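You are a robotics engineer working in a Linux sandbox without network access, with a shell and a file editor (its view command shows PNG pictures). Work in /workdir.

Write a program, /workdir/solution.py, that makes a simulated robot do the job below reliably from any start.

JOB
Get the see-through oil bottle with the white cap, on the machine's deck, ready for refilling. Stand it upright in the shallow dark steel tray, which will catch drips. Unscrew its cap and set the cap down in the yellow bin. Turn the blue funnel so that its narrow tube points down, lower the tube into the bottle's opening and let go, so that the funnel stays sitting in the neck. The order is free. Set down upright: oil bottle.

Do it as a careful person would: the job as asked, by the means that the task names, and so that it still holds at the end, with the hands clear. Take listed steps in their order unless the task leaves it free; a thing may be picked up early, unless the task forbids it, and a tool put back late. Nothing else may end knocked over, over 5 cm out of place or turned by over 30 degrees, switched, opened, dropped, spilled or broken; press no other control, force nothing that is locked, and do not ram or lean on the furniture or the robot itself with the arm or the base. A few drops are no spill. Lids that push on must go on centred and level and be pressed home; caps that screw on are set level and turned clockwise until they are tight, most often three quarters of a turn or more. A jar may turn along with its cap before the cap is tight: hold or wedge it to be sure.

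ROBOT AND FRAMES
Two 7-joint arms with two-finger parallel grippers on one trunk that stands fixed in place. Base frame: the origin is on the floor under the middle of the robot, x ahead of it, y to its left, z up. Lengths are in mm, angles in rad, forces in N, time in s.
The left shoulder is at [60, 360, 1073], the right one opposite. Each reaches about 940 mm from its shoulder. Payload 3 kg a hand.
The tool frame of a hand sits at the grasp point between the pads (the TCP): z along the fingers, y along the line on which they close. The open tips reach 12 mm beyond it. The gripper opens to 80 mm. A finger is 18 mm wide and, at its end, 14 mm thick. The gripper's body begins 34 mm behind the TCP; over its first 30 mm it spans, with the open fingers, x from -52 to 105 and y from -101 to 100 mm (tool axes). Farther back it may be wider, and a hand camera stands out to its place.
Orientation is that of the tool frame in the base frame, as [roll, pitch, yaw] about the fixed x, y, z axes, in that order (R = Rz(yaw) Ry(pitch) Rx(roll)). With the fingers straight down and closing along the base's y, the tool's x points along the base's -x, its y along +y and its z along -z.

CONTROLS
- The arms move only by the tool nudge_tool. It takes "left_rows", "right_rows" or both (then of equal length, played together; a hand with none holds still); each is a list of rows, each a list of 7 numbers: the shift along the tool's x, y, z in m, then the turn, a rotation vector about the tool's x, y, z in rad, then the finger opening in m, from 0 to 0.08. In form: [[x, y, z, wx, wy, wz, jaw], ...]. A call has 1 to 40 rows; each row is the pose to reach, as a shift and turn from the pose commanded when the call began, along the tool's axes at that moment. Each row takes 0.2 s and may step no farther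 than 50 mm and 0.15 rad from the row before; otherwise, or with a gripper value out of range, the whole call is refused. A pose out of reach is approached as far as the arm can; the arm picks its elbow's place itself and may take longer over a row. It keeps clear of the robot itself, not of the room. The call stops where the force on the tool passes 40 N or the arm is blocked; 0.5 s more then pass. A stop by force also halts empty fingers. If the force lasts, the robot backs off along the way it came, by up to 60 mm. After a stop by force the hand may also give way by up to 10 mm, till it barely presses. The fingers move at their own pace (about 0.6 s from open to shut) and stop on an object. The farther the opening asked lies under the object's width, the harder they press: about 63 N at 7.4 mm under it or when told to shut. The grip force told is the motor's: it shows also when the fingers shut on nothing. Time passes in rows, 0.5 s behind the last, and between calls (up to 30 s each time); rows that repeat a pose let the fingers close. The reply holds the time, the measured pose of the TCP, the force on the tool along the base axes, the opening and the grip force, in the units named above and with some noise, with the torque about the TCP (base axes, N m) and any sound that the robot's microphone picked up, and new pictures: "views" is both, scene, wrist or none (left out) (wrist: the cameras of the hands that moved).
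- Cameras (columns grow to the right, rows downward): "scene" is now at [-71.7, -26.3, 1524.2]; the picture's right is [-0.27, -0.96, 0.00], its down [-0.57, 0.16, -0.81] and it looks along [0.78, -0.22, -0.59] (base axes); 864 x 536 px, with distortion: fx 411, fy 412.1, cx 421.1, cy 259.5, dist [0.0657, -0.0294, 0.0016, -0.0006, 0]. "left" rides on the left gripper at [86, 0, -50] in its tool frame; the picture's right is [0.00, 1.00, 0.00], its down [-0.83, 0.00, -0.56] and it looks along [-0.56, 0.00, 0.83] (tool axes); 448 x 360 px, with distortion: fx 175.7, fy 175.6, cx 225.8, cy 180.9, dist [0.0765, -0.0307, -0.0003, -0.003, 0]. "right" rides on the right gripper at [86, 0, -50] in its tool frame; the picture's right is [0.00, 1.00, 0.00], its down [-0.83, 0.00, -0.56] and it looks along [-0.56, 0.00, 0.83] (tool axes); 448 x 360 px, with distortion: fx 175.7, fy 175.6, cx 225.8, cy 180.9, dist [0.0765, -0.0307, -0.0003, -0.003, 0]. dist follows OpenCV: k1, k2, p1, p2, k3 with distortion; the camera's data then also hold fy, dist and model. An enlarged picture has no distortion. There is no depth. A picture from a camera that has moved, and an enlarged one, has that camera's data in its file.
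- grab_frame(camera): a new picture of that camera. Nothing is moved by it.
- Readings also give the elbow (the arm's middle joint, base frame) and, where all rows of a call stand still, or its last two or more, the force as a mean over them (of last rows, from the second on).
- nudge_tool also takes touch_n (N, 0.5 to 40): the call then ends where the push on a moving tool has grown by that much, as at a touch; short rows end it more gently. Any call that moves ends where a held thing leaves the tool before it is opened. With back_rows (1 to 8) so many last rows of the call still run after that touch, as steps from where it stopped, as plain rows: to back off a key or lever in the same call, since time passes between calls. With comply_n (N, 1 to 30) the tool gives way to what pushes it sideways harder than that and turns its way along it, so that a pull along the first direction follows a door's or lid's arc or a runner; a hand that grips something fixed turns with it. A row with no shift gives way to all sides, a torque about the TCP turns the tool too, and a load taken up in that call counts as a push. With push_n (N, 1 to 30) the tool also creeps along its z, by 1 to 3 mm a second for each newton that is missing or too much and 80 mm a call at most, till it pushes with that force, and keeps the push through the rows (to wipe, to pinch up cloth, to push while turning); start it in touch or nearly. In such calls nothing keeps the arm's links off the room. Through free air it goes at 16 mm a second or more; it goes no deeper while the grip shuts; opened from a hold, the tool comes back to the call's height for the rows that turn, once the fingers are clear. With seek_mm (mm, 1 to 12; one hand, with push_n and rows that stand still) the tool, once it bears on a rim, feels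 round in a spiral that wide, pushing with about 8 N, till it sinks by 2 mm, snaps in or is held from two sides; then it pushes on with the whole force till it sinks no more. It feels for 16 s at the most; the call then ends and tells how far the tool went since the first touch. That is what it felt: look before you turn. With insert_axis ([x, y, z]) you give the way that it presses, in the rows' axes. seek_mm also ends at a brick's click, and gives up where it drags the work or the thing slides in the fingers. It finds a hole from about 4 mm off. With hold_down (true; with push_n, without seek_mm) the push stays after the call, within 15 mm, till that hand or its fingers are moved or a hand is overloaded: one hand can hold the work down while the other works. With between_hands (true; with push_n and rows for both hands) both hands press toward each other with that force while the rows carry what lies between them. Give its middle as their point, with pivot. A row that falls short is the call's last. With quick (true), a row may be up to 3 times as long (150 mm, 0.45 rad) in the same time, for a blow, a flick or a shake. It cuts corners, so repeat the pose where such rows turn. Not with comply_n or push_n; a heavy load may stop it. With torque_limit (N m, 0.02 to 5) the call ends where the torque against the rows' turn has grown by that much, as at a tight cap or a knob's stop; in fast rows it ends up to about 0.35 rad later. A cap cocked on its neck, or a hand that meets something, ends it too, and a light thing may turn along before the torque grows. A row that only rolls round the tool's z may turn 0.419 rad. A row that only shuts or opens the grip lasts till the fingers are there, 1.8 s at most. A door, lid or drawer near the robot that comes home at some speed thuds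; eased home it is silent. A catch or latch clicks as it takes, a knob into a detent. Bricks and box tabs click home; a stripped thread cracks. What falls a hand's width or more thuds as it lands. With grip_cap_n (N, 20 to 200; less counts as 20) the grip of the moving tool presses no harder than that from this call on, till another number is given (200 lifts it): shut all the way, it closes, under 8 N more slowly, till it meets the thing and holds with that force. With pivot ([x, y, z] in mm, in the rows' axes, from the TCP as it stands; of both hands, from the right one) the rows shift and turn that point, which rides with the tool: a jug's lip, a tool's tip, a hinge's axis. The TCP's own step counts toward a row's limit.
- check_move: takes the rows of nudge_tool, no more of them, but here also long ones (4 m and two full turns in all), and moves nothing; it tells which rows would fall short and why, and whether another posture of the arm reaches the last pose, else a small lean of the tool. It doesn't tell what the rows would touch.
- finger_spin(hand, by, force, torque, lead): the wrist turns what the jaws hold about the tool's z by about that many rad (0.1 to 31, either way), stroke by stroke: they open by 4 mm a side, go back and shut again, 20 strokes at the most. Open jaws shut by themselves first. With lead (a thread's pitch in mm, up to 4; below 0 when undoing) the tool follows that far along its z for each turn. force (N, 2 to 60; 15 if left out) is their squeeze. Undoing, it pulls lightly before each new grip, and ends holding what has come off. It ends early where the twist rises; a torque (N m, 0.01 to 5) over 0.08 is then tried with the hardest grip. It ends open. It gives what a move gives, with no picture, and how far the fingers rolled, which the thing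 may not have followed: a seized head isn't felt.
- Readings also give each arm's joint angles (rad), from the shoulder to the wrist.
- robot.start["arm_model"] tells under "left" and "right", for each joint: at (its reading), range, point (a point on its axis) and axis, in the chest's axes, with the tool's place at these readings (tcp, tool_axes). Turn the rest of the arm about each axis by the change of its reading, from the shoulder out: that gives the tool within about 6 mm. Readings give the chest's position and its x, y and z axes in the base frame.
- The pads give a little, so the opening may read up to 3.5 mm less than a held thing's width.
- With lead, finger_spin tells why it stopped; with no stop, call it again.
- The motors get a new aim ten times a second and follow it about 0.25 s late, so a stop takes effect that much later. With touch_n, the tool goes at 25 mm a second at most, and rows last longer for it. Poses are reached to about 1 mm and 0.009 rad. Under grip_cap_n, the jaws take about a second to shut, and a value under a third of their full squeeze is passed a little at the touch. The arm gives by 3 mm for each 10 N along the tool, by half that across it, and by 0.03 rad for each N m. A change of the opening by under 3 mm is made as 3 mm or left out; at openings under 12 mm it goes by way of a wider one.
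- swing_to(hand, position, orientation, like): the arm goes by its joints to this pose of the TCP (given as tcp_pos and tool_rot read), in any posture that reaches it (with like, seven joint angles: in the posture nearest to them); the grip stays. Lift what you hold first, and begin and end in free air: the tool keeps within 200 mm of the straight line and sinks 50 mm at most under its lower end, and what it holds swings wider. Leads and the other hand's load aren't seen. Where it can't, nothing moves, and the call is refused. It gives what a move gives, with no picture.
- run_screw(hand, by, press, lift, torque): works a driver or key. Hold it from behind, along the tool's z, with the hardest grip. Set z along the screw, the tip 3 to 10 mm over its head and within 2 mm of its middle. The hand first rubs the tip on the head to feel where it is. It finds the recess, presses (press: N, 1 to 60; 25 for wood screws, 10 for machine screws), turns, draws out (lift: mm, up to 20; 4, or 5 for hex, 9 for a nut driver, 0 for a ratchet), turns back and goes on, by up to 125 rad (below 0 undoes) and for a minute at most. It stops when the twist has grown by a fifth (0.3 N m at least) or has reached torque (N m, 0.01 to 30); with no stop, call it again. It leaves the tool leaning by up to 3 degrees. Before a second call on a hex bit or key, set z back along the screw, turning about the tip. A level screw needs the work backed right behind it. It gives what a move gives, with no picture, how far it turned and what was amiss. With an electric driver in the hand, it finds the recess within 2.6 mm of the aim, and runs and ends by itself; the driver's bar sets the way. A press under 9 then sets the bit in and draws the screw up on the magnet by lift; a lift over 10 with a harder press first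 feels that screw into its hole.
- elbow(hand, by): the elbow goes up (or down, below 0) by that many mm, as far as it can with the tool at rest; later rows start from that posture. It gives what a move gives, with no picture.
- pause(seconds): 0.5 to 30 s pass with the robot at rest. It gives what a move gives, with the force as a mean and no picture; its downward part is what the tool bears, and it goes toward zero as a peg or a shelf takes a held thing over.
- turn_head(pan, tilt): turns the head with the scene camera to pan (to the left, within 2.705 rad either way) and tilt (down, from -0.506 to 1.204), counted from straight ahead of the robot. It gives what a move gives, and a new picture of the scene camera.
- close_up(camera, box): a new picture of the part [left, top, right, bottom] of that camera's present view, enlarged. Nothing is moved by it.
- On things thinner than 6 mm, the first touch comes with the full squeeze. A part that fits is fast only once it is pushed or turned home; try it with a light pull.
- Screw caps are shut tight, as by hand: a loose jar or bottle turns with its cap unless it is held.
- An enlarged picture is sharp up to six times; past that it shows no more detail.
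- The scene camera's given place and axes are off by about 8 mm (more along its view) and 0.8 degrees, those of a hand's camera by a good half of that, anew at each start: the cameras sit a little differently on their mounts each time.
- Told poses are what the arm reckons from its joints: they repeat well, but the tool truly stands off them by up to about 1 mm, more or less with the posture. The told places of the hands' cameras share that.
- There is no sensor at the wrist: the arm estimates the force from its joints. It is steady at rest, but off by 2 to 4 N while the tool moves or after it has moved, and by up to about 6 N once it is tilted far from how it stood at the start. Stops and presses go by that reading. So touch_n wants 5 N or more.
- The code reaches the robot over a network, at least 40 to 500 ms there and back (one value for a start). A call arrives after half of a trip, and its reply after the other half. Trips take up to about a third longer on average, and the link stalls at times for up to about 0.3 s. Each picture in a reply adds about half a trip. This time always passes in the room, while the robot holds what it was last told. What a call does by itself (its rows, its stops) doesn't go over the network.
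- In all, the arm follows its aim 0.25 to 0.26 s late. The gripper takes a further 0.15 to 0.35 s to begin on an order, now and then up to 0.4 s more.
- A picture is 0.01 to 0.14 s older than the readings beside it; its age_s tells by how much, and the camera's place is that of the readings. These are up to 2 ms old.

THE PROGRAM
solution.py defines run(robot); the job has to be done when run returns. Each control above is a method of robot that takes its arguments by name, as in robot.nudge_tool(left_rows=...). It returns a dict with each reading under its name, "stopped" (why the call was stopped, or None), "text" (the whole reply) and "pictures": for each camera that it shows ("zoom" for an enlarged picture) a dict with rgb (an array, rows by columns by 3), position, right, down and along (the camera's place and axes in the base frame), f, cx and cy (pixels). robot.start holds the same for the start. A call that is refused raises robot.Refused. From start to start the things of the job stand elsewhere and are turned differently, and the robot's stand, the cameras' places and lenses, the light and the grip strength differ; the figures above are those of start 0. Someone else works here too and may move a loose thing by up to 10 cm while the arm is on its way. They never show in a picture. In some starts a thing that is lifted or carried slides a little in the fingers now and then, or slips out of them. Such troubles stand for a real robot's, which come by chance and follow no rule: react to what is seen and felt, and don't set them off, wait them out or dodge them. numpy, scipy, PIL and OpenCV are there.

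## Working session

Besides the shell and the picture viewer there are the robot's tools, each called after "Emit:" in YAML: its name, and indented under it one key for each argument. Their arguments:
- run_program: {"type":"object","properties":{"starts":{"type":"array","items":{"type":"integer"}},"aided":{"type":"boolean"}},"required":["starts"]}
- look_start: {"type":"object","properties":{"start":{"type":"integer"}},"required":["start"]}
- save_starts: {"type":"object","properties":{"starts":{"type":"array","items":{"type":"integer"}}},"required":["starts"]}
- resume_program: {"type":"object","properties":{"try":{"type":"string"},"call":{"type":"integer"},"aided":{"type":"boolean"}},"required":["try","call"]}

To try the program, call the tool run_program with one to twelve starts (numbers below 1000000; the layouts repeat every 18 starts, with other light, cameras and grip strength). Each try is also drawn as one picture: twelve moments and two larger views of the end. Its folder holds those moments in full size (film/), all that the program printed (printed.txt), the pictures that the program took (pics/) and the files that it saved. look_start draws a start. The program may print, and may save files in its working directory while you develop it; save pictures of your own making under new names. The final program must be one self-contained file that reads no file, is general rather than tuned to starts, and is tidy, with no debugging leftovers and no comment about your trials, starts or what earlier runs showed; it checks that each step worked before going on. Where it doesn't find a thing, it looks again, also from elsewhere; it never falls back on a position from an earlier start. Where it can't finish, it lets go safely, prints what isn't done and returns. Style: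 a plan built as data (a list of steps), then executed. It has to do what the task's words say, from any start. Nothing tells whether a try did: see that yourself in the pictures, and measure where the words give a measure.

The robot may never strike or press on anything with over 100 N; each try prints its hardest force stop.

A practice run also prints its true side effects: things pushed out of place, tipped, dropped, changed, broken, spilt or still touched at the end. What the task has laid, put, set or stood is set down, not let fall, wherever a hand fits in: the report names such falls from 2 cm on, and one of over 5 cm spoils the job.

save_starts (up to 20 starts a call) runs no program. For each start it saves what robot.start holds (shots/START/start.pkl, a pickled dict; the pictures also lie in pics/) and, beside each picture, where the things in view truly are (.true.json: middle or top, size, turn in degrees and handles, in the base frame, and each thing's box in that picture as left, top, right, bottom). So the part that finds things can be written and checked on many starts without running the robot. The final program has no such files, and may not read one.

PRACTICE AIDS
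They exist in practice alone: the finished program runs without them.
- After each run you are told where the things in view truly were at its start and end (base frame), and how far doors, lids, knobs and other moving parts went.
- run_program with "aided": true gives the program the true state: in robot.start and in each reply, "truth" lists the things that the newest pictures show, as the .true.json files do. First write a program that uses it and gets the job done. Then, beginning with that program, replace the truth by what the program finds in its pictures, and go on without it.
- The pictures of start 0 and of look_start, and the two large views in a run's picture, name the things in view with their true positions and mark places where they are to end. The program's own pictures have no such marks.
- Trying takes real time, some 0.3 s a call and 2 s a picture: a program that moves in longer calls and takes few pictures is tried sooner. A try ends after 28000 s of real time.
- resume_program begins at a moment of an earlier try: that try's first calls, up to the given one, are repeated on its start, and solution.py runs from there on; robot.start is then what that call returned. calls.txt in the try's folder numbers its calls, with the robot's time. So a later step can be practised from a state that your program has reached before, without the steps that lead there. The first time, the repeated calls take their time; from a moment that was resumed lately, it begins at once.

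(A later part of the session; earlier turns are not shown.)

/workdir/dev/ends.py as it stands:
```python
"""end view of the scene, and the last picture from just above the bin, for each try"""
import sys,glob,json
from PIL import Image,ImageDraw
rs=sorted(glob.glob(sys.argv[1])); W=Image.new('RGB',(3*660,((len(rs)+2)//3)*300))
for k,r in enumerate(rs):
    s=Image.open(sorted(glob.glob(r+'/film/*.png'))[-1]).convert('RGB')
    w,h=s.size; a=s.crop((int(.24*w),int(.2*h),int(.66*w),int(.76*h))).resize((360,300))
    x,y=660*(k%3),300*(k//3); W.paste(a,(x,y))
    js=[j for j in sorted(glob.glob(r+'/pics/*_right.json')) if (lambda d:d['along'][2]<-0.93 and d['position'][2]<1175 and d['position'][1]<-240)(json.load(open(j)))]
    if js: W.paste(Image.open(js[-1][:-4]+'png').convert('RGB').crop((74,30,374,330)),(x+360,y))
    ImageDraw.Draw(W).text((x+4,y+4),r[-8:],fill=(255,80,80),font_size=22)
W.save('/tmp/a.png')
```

```bash
cd /workdir && cat src/d1_engine.py
```

```text
# ---------------------------------------------------------------- pictures

YELLOW, BLUE, WHITE = np.array([(0.4, 0.4, -0.8), (-0.9, -0.1, 1.0), (-0.1, 0.0, 0.8)])
TINTS = {"machine": YELLOW, "bin": YELLOW, "funnel": BLUE, "cap": WHITE, "fingers": -YELLOW}
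CAMERA_PLAY = 1.8       # how far a camera may stand off its known place


def lathe(*outlines):
    return [rings(outline, 40) for outline in outlines]


def rounded(length, width, height):
    """Points round a level rectangle with rounded corners."""
    circle = rings([(8, height)], 20) @ yawed(9)
    return circle + np.sign(circle) * [length / 2 - 8, width / 2 - 8, 0]


def fingers(jaw, margin=0.0):
    """The convex parts of both fingers in the tool frame, grown by a margin."""
    parts = []
    for corners, side in product(FINGER_PIECES, (1, -1)):
        corners = corners + margin * np.sign(corners - corners.mean(0)) + [jaw / 2, 0]
        parts.append(np.array([(x, side * y, z) for x in (-6.4 - margin, 11 + margin) for y, z in corners]))
    return parts


# What the things look like: convex parts, each given by its corners.
FINGER_PIECES = np.array([[(-0.7, 7.6), (12.8, 7.6), (-0.7, -6.9), (12.8, -6.9)],
                          [(6.4, -6.9), (13.9, -6.9), (15.9, -25), (23.8, -23)],
                          [(10, -25), (23.8, -23), (9.3, -40), (24, -40)]])
PALM = block((-15, 12), (-90, 90), (-50, -34), pitch=30)
OPEN_BOTTLE = lathe([(32, 0), (36.3, 4), (36.3, 106), (35.7, 118), (31, 130), (13.4, 170)],
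                    [(14, 160), (14, NECK_HEIGHT)], [(17, 180.7), (17, 182.3)])
TAB = np.array([(x, side * y, z) for x, y in ((55, 13), (72, 11), (77.5, 6)) for side in (1, -1) for z in (0, 2)])
LOOKS = {
    "machine": [np.array(list(product([0], (-HOUSING_WIDTH / 2, HOUSING_WIDTH / 2), (HOUSING_LOW, HOUSING_HIGH))))],
    "tray": [rounded(198, 297, 38)],
    "bin": [np.vstack([rounded(197, 159, 0), rounded(201, 163, 90)]),
            np.vstack([rounded(206, 166, 95), rounded(206, 166, 100)])],
    "funnel": lathe([(57, 0), (57.8, 6.5), (8, 73.4)], [(8.6, 66), (6, 125)]),
    "cap": lathe(CAP),
    "bottle": OPEN_BOTTLE + lathe(CAP + [0.2, CAP_HEIGHT + 0.6]),
}
TOPPLED = {"bottle": (36, 90), "funnel": (53, 113), "cap": (17, 90)}    # the origin's height, and the tilt


def contrast(name, inner, outer):
    """How well two colours fit the inside and outside of a thing's outline, from 0 to 1."""
    change = (inner - outer) / (30 + (inner + outer).mean(-1, keepdims=True) / 2)
    if name in TINTS:
        return np.tanh(np.maximum(change @ TINTS[name], 0) / 0.25)
    stressed = 4 * change - 3 * change.mean(-1, keepdims=True)    # hue counts for more than brightness
    return np.tanh(np.linalg.norm(stressed, axis=-1) / 0.45)


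class Picture:
    """A picture and its camera's pose. Blinds are convex things that block the view."""

    def __init__(self, raw, camera, blinds=()):
        self.camera = camera
        self.f = np.array([raw["f"], raw.get("fy", raw["f"])])
        self.centre = np.array([raw["cx"], raw["cy"]]) - 0.5
        self.dist = raw.get("dist", np.zeros(5))
        self.rgb = cv2.GaussianBlur(raw["rgb"].astype(np.float32), (0, 0), 0.8)
        self.size = np.array(self.rgb.shape[1::-1])
        self.clear = np.zeros(self.rgb.shape[:2], np.float32)
        self.clear[3:-3, 3:-3] = 1
        for corners in blinds:
            cv2.fillConvexPoly(self.clear, cv2.convexHull(self.pixels(corners).round().astype(np.int32)), 0)

    def rays(self, points):
        local = (points - self.camera.p) @ self.camera.R
        return local[..., :2] / np.maximum(local[..., 2:], 5)

    def pixels(self, points):
        rays = self.rays(points)
        k1, k2, p1, p2, k3 = self.dist
        near = np.clip(rays, -1.4, 1.4)
        square = np.minimum((near ** 2).sum(-1, keepdims=True), 2.6)
        bend = square * (k1 + square * (k2 + square * k3)) + 2 * (near * [p2, p1]).sum(-1, keepdims=True)
        return self.centre + self.f * (rays + near * bend + square * [p2, p1])

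    def scale(self, point):
        """Pixels to the millimetre at a point."""
        return self.f[0] / max(40.0, (point - self.camera.p) @ self.camera.z)

    @staticmethod
    def sample(image, pixels):
        grid = np.atleast_3d(pixels.T).T.astype(np.float32) if pixels.ndim < 3 else pixels.astype(np.float32)
        values = cv2.remap(image, grid.reshape(-1, pixels.shape[-2], 2), None, cv2.INTER_LINEAR,
                           borderMode=cv2.BORDER_REPLICATE)
        return values.reshape(pixels.shape[:-1] + image.shape[2:])

    def shows(self, points):
        """The share of the points that are in view."""
        return float(self.sample(self.clear, self.pixels(points)).mean())

    def outline(self, parts, pose, spacing=4.0):
        """Points on a thing's outline, in its own frame, and their outward normals in the picture."""
        hulls, points, normals = [], [], []
        for part in parts:
            flat = self.rays(pose(part)) * self.f
            order = cv2.convexHull(flat.astype(np.float32), returnPoints=False)[:, 0]
            corners, sides = part[order], np.roll(flat[order], -1, 0) - flat[order]
            lengths = np.linalg.norm(sides, axis=1) + 1e-9
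            outward = sides[:, ::-1] * [1, -1] / lengths[:, None]
            hulls.append((outward, (outward * flat[order]).sum(1)))
            ends = np.cumsum(np.minimum(lengths, 600))
            marks = np.arange(0.5, ends[-1], spacing)
            k = np.searchsorted(ends, marks)
            share = ((ends[k] - marks) / np.minimum(lengths[k], 600))[:, None]
            points.append(corners[k] * share + np.roll(corners, -1, 0)[k] * (1 - share))
            normals.append(outward[k])
        points, normals = np.vstack(points), np.vstack(normals)
        beyond = self.rays(pose(points)) * self.f + 0.5 * normals
        free = np.all([(beyond @ outward.T > offsets).any(1) for outward, offsets in hulls], axis=0)
        return points[free], normals[free]

    def match(self, name, pixels, normals, span):
        """The contrast across an outline at each of its points, and which of them are in view."""
        along = normals[..., ::-1] * [1, -1]
        inner, outer, before, after = (self.sample(self.rgb, pixels + span * way)
                                       for way in (-normals, normals, -along, along))
        askew = np.linalg.norm(before - after, axis=-1) / (np.linalg.norm(inner - outer, axis=-1) + 1e-3)
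        seen = self.sample(self.clear, pixels)
        return contrast(name, inner, outer) * np.clip(1.5 * (1 - askew), 0, 1) * seen, seen

    def edges(self, name, pixels, normals, reach):
        """How far out along each normal the best edge lies, and how strong it is."""
        offsets = np.linspace(-reach, reach, 2 * math.ceil(reach) + 1)
        line = pixels[:, None] + offsets[:, None] * normals[:, None]
        strength, _ = self.match(name, line, normals[:, None], 1.2)
        rise = np.arctanh(np.minimum(strength, 0.9999999))
        best = (rise * np.exp(-0.7 * (offsets / reach) ** 2)).argmax(1)
        rows, inside = np.arange(len(best)), np.clip(best, 1, len(offsets) - 2)
        before, peak, after = (rise[rows, inside + k] for k in (-1, 0, 1))
        fine = np.clip((after - before) / np.maximum(2 * (2 * peak - before - after), 1e-6), -1, 1)
        return offsets[inside] + fine * (offsets[1] - offsets[0]), strength[rows, best] * (best == inside)


def nudged(pose, change):
    return Pose(pose.p + change[:3], turn(change[3:]) @ pose.R)


def fit(pictures, name, parts, guess, freedom, doubt):
    """Lay a thing's outline on the edges in the pictures; give the share that fits, and the pose.

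    freedom holds the spread allowed to each shift and turn; doubt is how far off the guess may be.
    As cameras never quite agree, each may also shift a little, and its picture slide by a pixel or so.
    """
    freedom, state = np.array(freedom, float), np.zeros(6 + 5 * len(pictures))
    play = CAMERA_PLAY if len(pictures) > 1 else 0.0
    for narrowing in (1, 1, 0.6, 0.35, 0.2, 0.1, 0, 0):
        columns, in_view = [], 0
        for k, picture in enumerate(pictures):
            shift, slide = np.split(np.arange(6, 11) + 5 * k, [3])
            pose = nudged(guess, state[:6] * freedom).shifted(state[shift] * play)
            points, normals = picture.outline(parts, pose)
            if len(points) < 3:
                continue
            pixels, scale = picture.pixels(pose(points)), picture.scale(pose(points).mean(0))
            reach = max(3.0, 2 * scale, narrowing * doubt * scale)
            offsets, strength = picture.edges(name, pixels + state[slide], normals, reach)
            moves = [picture.pixels(nudged(pose, 0.001 * change)(points)) - pixels for change in np.eye(6)]
            slopes = (np.array(moves) * normals).sum(-1).T * 1000
            J = np.zeros((len(points), len(state)))
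            J[:, :6], J[:, shift], J[:, slide] = slopes * freedom, slopes[:, :3] * play, normals
            columns.append((J, offsets, strength, np.full(len(points), reach)))
            in_view += picture.sample(picture.clear, pixels).sum()
        if in_view < 8:
            return 0.0, pose
        J, errors, weights, reaches = map(np.concatenate, zip(*columns))
        step = np.zeros(len(state))
        for _ in range(5):
            trust = weights / (1 + (3 * (errors - J @ step) / reaches) ** 2) ** 2 / 4
            step = np.linalg.solve(J.T @ (trust[:, None] * J) + np.eye(len(state)), J.T @ (trust * errors) - state)
        state = state + step
    fitting = np.minimum(1, weights / 0.4) * (abs(errors - J @ step) < reaches / 2)
    pose = nudged(guess, state[:6] * freedom)
    shown = max(picture.shows(pose(np.vstack(parts))) for picture in pictures)
    return float(fitting.sum() / (in_view + 3)) * min(1, 3 * shown), pose


def best_fit(pictures, name, parts, guesses, freedom, doubt):
    return max((fit(pictures, name, parts, guess, freedom, doubt) for guess in guesses), key=lambda found: found[0])


def with_tab(pictures, funnel):
    """The funnel's pose, turned so that its x axis points to the tab if that is in view."""
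    best = 0.5, funnel
    for picture, yaw in product(pictures, range(0, 360, 3)):
        pose = funnel @ Pose([0, 0, 0], yawed(yaw))
        points, normals = picture.outline([TAB, LOOKS["funnel"][0]], pose, 2.0)
        on_tab = points[:, 0] > 62
        if on_tab.sum() > 3:
            span = max(1.2, 3 * picture.scale(pose.p))
            strength, _ = picture.match("funnel", picture.pixels(pose(points[on_tab])), normals[on_tab], span)
            best = max(best, (strength.sum() / (on_tab.sum() + 3), pose), key=lambda entry: entry[0])
    return best[1]


def scan(picture, name, parts, rests, low, high, step):
    """The likeliest poses of a thing between two corners of the deck, given how it may rest."""
    tile = np.array(list(product(np.arange(-4, 5) * step, np.arange(-4, 5) * step, [0])))
    counts = np.ceil((np.subtract(high, low)) / (9 * step)).astype(int)
    middles = [(a + b) / 2 + (np.arange(n) - (n - 1) / 2) * 9 * step for a, b, n in zip(low, high, counts)]
    corners, found = np.vstack(parts), []
    for x, y in product(*middles):
        best = (0.0, None)
        for rest in rests:
            pose = rest.shifted([x, y, 0])
            if not picture.shows(pose(corners)):
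                continue
            points, normals = picture.outline(parts, pose, 7.0)
            if len(points) > 5:
                span = max(1.2, 0.7 * step * picture.scale(pose(points).mean(0)))
                strength, seen = picture.match(name, picture.pixels(pose(points) + tile[:, None]), normals, span)
                scores = strength.sum(1) / (seen.sum(1) + 0.3 * (1 - seen).sum(1) + 3)
                if scores.max() > best[0]:
                    best = scores.max(), pose.shifted(tile[scores.argmax()])
        if best[1]:
            found.append(best)
    return [pose for _, pose in sorted(found, key=lambda entry: -entry[0])]
```

```bash
cd /workdir && cat src/d2_sight.py
```

```text
LOOSE = [10] * 3 + [0.15] * 3    # the freedom of a thing that does not rest on the deck


def resting_poses(name, toppled=False):
    """The ways in which a thing may rest on the deck."""
    if toppled:
        height, tilt = TOPPLED[name]
        lying = turn([0, math.radians(tilt), 0])
        return [Pose([0, 0, DECK + height], yawed(yaw) @ lying) for yaw in range(0, 360, 12)]
    yaws = range(0, 180, 6) if name in BOXES else [0]
    return [Pose([0, 0, DECK + (CAP[1, 1] if name == "cap" else 0)], yawed(yaw)) for yaw in yaws]


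def singly(pictures):
    return [[picture] for picture in pictures if len(pictures) > 1]


class Sight:
    """Finds things with the hand cameras and keeps their poses up to date."""

    LIKELY, SURE = 0.6, 0.8     # shares of an outline that must fit

    def __init__(self, link, things):
        self.link, self.things = link, things
        self.looks = dict(LOOKS)
        self.doubted = set()    # things that may not be where they were last
        self.sharpest = {}      # for each thing, its best sighting since it last moved: the sharpness and the pose

    def knows(self, name):
        return name in self.things and name not in self.doubted

    def picture(self, arm):
        raw = self.link.call("grab_frame", camera=arm.side)["pictures"][arm.side]
        blinds = [*fingers(arm.width, 1.5), PALM + [3, 0, 1]]
        if arm.load == "cap":
            blinds.append(arm.inhand(rings(CAP * 1.2)))
        return Picture(raw, arm.pose @ arm.mount, [arm.pose(part) for part in blinds])

    def calibrate(self, arm):
        """Find how the camera sits on the hand, from the shut fingers in front of the housing."""
        arm.grip(0)
        pixels = Picture(self.link.robot.start["pictures"][arm.side], arm.mount).pixels(np.vstack(fingers(0)[:4]))
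        box = [*(pixels.min(0) - 20), *(pixels.max(0) + [20, 0])]
        raw = self.link.call("close_up", camera=arm.side, box=[int(edge) for edge in box])["pictures"]["zoom"]
        arm.grip(80)
        parts = [arm.mount.inverse()(part) for part in (*fingers(0), PALM)]
        guesses = [Pose([x, y, 0]) for x, y in product((-5, 0, 5), repeat=2)]
        share, pose = best_fit([Picture(raw, Pose([0, 0, 0]))], "fingers", parts, guesses, [4] * 3 + [0.006] * 3, 5)
        if share > self.LIKELY:
            arm.mount = arm.mount @ pose.inverse()
        return share > self.LIKELY

    def settled(self, name, pose):
        """The pose of an upright thing, put on the deck or on the floor of the box that it is in."""
        boxed = name in OUTLINES and any(outside_box(box, self.things[box].inverse()(pose.p)) < 0
                                         for box in BOXES if box in self.things)
        return pose.raised(resting_poses(name)[0].p[2] + BOX_FLOOR * boxed - pose.p[2])

    def refine(self, pictures, name, guess, doubt=12):
        """Fit a thing that rests on the deck."""
        if name == "machine":
            freedom = [30, 30, 0, 0, 0, 0]
        elif upright(guess):
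            guess, freedom = self.settled(name, guess), [20, 20, 0.7, 0, 0, 0.2 * (name in BOXES)]
        else:
            freedom = [20, 20, 10, 0.2, 0.2, 0.3]
        return fit(pictures, name, self.looks[name], guess, freedom, doubt / 2 if name == "cap" else doubt)

    def search(self, pictures, name, low, high, toppled=False):
        """Fits of a thing between two corners of the deck."""
        rests, step = resting_poses(name, toppled), 4 if name == "cap" else 8
        return [self.refine(pictures, name, guess) for picture in pictures
                for guess in scan(picture, name, self.looks[name], rests, low, high, step)[:5]]

    def accept(self, pictures, name, fits):
        """Take the best fit as the thing's pose, if it is good enough."""
        share, pose = max(fits, key=lambda found: found[0], default=(0, None))
        if share <= self.LIKELY:
            return False
        if name == "funnel" and pose.p[2] < DECK + 70:
            pose = with_tab(pictures, pose)
        sharpness = min(share, 1) ** 3 * max(picture.scale(pose.p) for picture in pictures)
        former, kept = self.sharpest.get(name, (0, None))
        if not (kept is self.things.get(name) and former > 2 * sharpness and pose.distance(kept) < 6 and upright(pose)):
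            self.things[name], self.sharpest[name] = pose, (sharpness, pose)
        self.doubted.discard(name)
        return True

    def find(self, pictures, name):
        """Look for a thing where it was last, and then all over the deck."""
        if name in self.things and self.check(pictures, name):
            return True
        corners = [(850, -480), (1150, -180)]
        if name != "machine":
            corners = self.things["machine"]([(DECK_EDGE_X, -380, 0), (RISER_X, 700, 0)])[:, :2]
        fits = self.search(pictures, name, *corners)
        if name == "funnel" and "bottle" in self.things:
            fits.append(fit(pictures, name, self.looks[name], in_neck(self.things["bottle"]), LOOSE, 10))
        if name in TOPPLED and not any(share > self.SURE for share, _ in fits):
            fits += [(0.87 * share, pose) for share, pose in self.search(pictures, name, *corners, toppled=True)]
        return self.accept(pictures, name, fits)

    def check(self, pictures, name):
        """Look for a thing where it was last, and near there: in all pictures at once, else in one of them."""
        pose = self.things[name]
        share, found = max((self.refine(pictures, name, pose, doubt) for doubt in (4, 12)), key=lambda found: found[0])
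        fits = [(share + 0.15 * (found.distance(pose) < 8), found)]
        if share < self.SURE:
            fits += self.search(pictures, name, pose.p[:2] - 130, pose.p[:2] + 130, not upright(pose))
        self.doubted.add(name)
        return self.accept(pictures, name, fits) or any(self.check(one, name) for one in singly(pictures))

    def find_in(self, pictures, name, box):
        """Look for a thing within a box."""
        middle, back = self.things[box].p[:2], self.things[box].inverse()
        for toppled in (False, True):
            fits = self.search(pictures, name, middle - 105, middle + 105, toppled)
            if self.accept(pictures, name, [found for found in fits if outside_box(box, back(found[1].p)) < -10]):
                return True
        return False

    def track(self, pictures, name, tool):
        """Look for a thing that is off the deck and may have swung about a tool's pads."""
        inhand, fits = tool.inverse() @ self.things[name], []
        for swing in (0, 0.15, -0.15, 0.35, -0.35):
            guess = tool @ Pose([0, 0, 0], turn([0, swing, 0])) @ inhand
            fits.append(fit(pictures, name, self.looks[name], guess, LOOSE, 10))
            if fits[-1][0] > self.SURE:
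                break
        return self.accept(pictures, name, fits) or any(self.track(one, name, tool) for one in singly(pictures))
```

```bash
cd /workdir && python3 dev/ends.py 'runs/056*'
```

```text
(no output)
```

View /tmp/a.png

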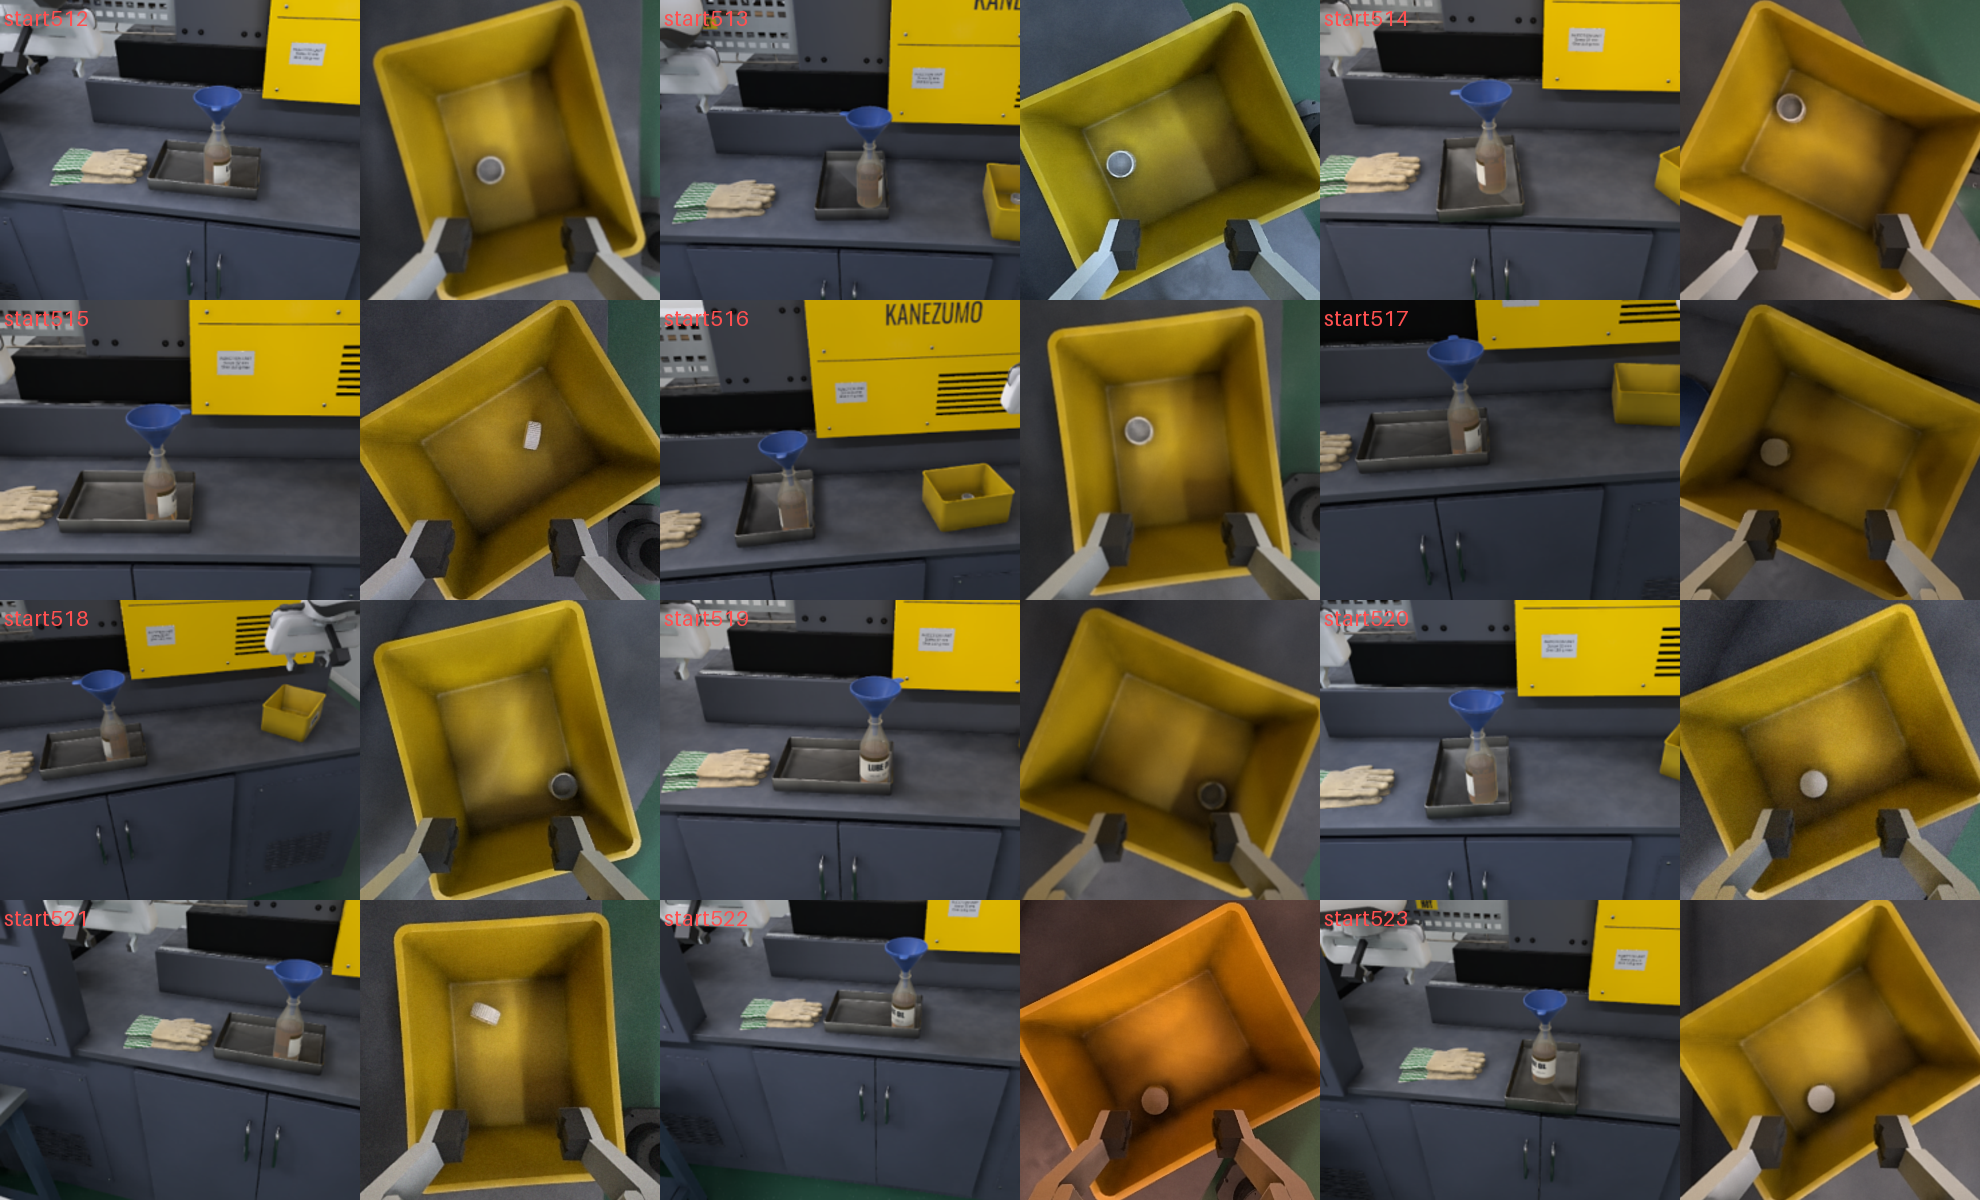

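View /workdir/runs/056_start513/film.png

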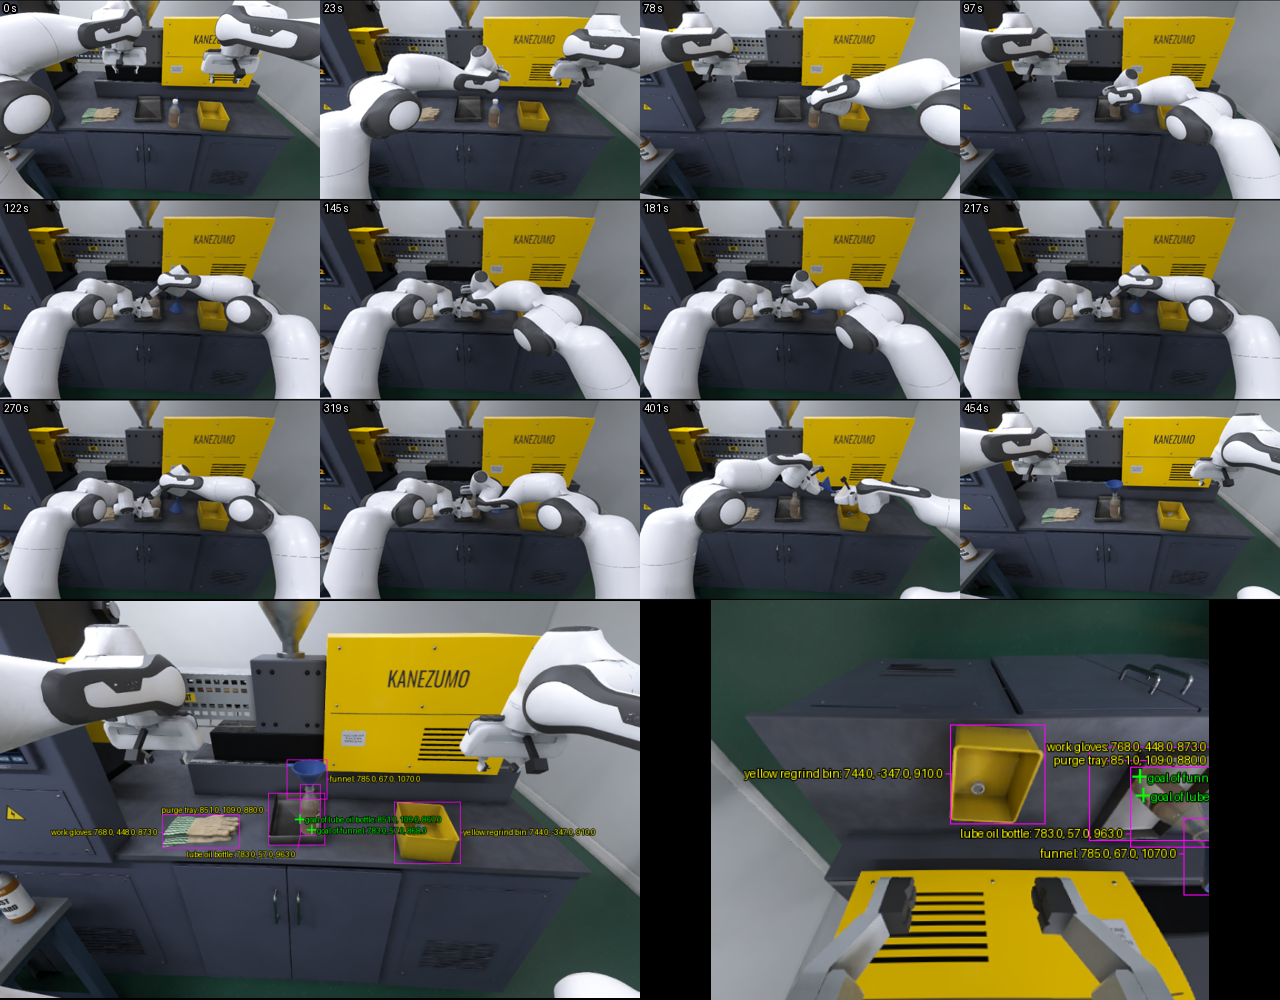

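```bash
cd /workdir && for s in 513 516 520; do echo $s; ls runs/056_start$s/pics | grep png | tr '\n' ' '; echo; grep -E "grab_frame|close_up" runs/056_start$s/calls.txt | awk '{printf "%s@%s ",$1,$2}'; echo; done
cat > dev/mont.py <<'E'
import sys,glob
from PIL import Image,ImageDraw
r=sys.argv[1]; a,b=int(sys.argv[2]),int(sys.argv[3])
fs=[f for f in sorted(glob.glob(r+'/pics/*.png')) if a<=int(f.split('/')[-1][:3])<=b]
W=Image.new('RGB',(4*448,((len(fs)+3)//4)*360))
for k,f in enumerate(fs):
    W.paste(Image.open(f).convert('RGB').resize((448,360)),(448*(k%4),360*(k//4)))
    ImageDraw.Draw(W).text((448*(k%4)+4,360*(k//4)+4),f.split('/')[-1],fill=(255,60,60),font_size=20)
W.save(sys.argv[4])
E
```

```text
513
000_left.png 000_right.png 000_scene.png 003_right.png 007_zoom.png 014_zoom.png 019_right.png 021_right.png 024_left.png 028_right.png 032_right.png 038_right.png 039_left.png 047_right.png 052_left.png 055_left.png 058_right.png 156_right.png 160_right.png 163_left.png 166_left.png 168_right.png 178_left.png 183_right.png 190_right.png 192_right.png 195_right.png 201_right.png 203_right.png 204_left.png 208_right.png 209_left.png 214_left.png 218_left.png 219_right.png 222_left.png 223_right.png 233_left.png 234_right.png 
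3@4.8 6@9.6 11@23.1 15@33.0 17@35.8 19@39.3 22@75.2 25@81.0 30@88.9 31@89.3 37@100.0 40@107.5 43@112.6 45@114.9 127@294.6 130@300.9 133@308.8 136@313.7 138@316.3 147@332.6 151@353.2 157@367.8 159@373.0 162@378.4 167@391.1 169@395.9 170@396.3 173@401.5 174@401.8 179@409.1 183@420.5 184@420.8 186@423.0 187@423.3 197@443.0 198@443.4 
516
000_left.png 000_right.png 000_scene.png 003_right.png 007_zoom.png 014_zoom.png 020_right.png 023_right.png 025_left.png 029_right.png 033_right.png 040_right.png 041_left.png 048_right.png 052_left.png 056_left.png 059_right.png 069_right.png 071_right.png 074_left.png 076_right.png 080_right.png 084_left.png 087_left.png 089_right.png 128_left.png 133_right.png 140_right.png 142_right.png 145_right.png 152_right.png 154_right.png 155_left.png 159_right.png 160_left.png 164_right.png 165_left.png 169_right.png 170_left.png 175_left.png 179_left.png 180_right.png 182_left.png 183_right.png 194_left.png 195_right.png 
3@4.8 6@10.5 11@24.1 15@34.5 17@38.7 19@41.7 22@78.0 25@84.0 30@96.6 31@97.2 37@108.8 40@116.8 43@122.2 45@124.9 53@147.5 55@150.5 57@153.6 59@159.7 62@166.2 65@174.8 68@180.1 70@182.8 103@249.6 107@269.6 113@284.3 115@289.1 118@295.2 124@308.6 126@313.9 127@314.4 130@320.2 131@320.7 135@331.7 136@332.2 139@337.9 140@338.4 145@347.1 148@353.9 149@354.4 151@357.7 152@358.2 162@379.4 163@380.0 
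520
000_left.png 000_right.png 000_scene.png 003_right.png 008_zoom.png 015_zoom.png 020_right.png 022_right.png 025_left.png 029_right.png 033_right.png 040_right.png 041_left.png 048_right.png 052_left.png 056_left.png 059_right.png 099_left.png 105_right.png 112_right.png 115_right.png 118_right.png 132_right.png 134_right.png 136_left.png 138_right.png 142_right.png 147_right.png 150_right.png 151_left.png 154_right.png 155_left.png 160_left.png 165_left.png 166_right.png 168_left.png 169_right.png 180_left.png 181_right.png 
3@5.0 6@10.3 11@22.6 15@32.3 17@35.2 19@38.7 22@75.0 25@80.6 30@92.9 31@93.3 37@104.2 40@112.0 43@117.0 45@119.2 78@183.4 82@201.5 88@219.3 90@224.6 93@230.2 105@251.3 107@254.1 109@256.9 111@261.3 114@267.0 119@278.6 121@283.2 122@283.6 125@288.9 126@289.3 131@297.0 135@308.3 136@308.7 138@310.8 139@311.2 149@330.8 150@331.2 
```

```bash
cd /workdir && python3 dev/mont.py runs/056_start513 55 190 /tmp/a.png; python3 dev/mont.py runs/056_start516 52 89 /tmp/b.png; python3 dev/mont.py runs/056_start520 115 147 /tmp/c.png; sed -n 44,152p runs/056_start513/calls.txt | awk '{printf "%s@%s ",$1,$2}'
```

```text
44@114.7 45@114.9 46@117.5 47@119.4 48@122.2 49@123.5 50@124.4 51@127.0 52@129.8 53@131.9 54@134.7 55@136.0 56@136.9 57@140.0 58@142.7 59@144.8 60@147.5 61@148.9 62@149.8 63@152.8 64@155.5 65@157.4 66@160.2 67@161.5 68@162.4 69@165.5 70@168.4 71@170.3 72@173.1 73@174.5 74@175.4 75@178.7 76@181.4 77@183.3 78@186.1 79@187.3 80@188.3 81@191.6 82@194.5 83@196.4 84@199.1 85@200.5 86@201.4 87@204.7 88@207.5 89@209.4 90@212.1 91@213.4 92@214.4 93@217.0 94@219.7 95@221.6 96@224.4 97@225.7 98@226.7 99@229.3 100@232.0 101@233.9 102@236.6 103@237.9 104@238.9 105@242.2 106@245.1 107@247.0 108@249.7 109@251.1 110@252.0 111@255.2 112@258.1 113@260.0 114@263.2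 115@264.6 116@266.3 117@268.2 118@269.9 119@271.8 120@273.5 121@276.3 122@278.2 123@280.9 124@284.7 125@289.7 126@294.4 127@294.6 128@298.4 129@300.7 130@300.9 131@303.3 132@308.6 133@308.8 134@311.2 135@313.5 136@313.7 137@316.0 138@316.3 139@318.9 140@320.8 141@323.5 142@324.8 143@326.9 144@328.1 145@330.0 146@332.3 147@332.6 148@338.0 149@341.2 150@353.0 151@353.2 152@354.5 
```

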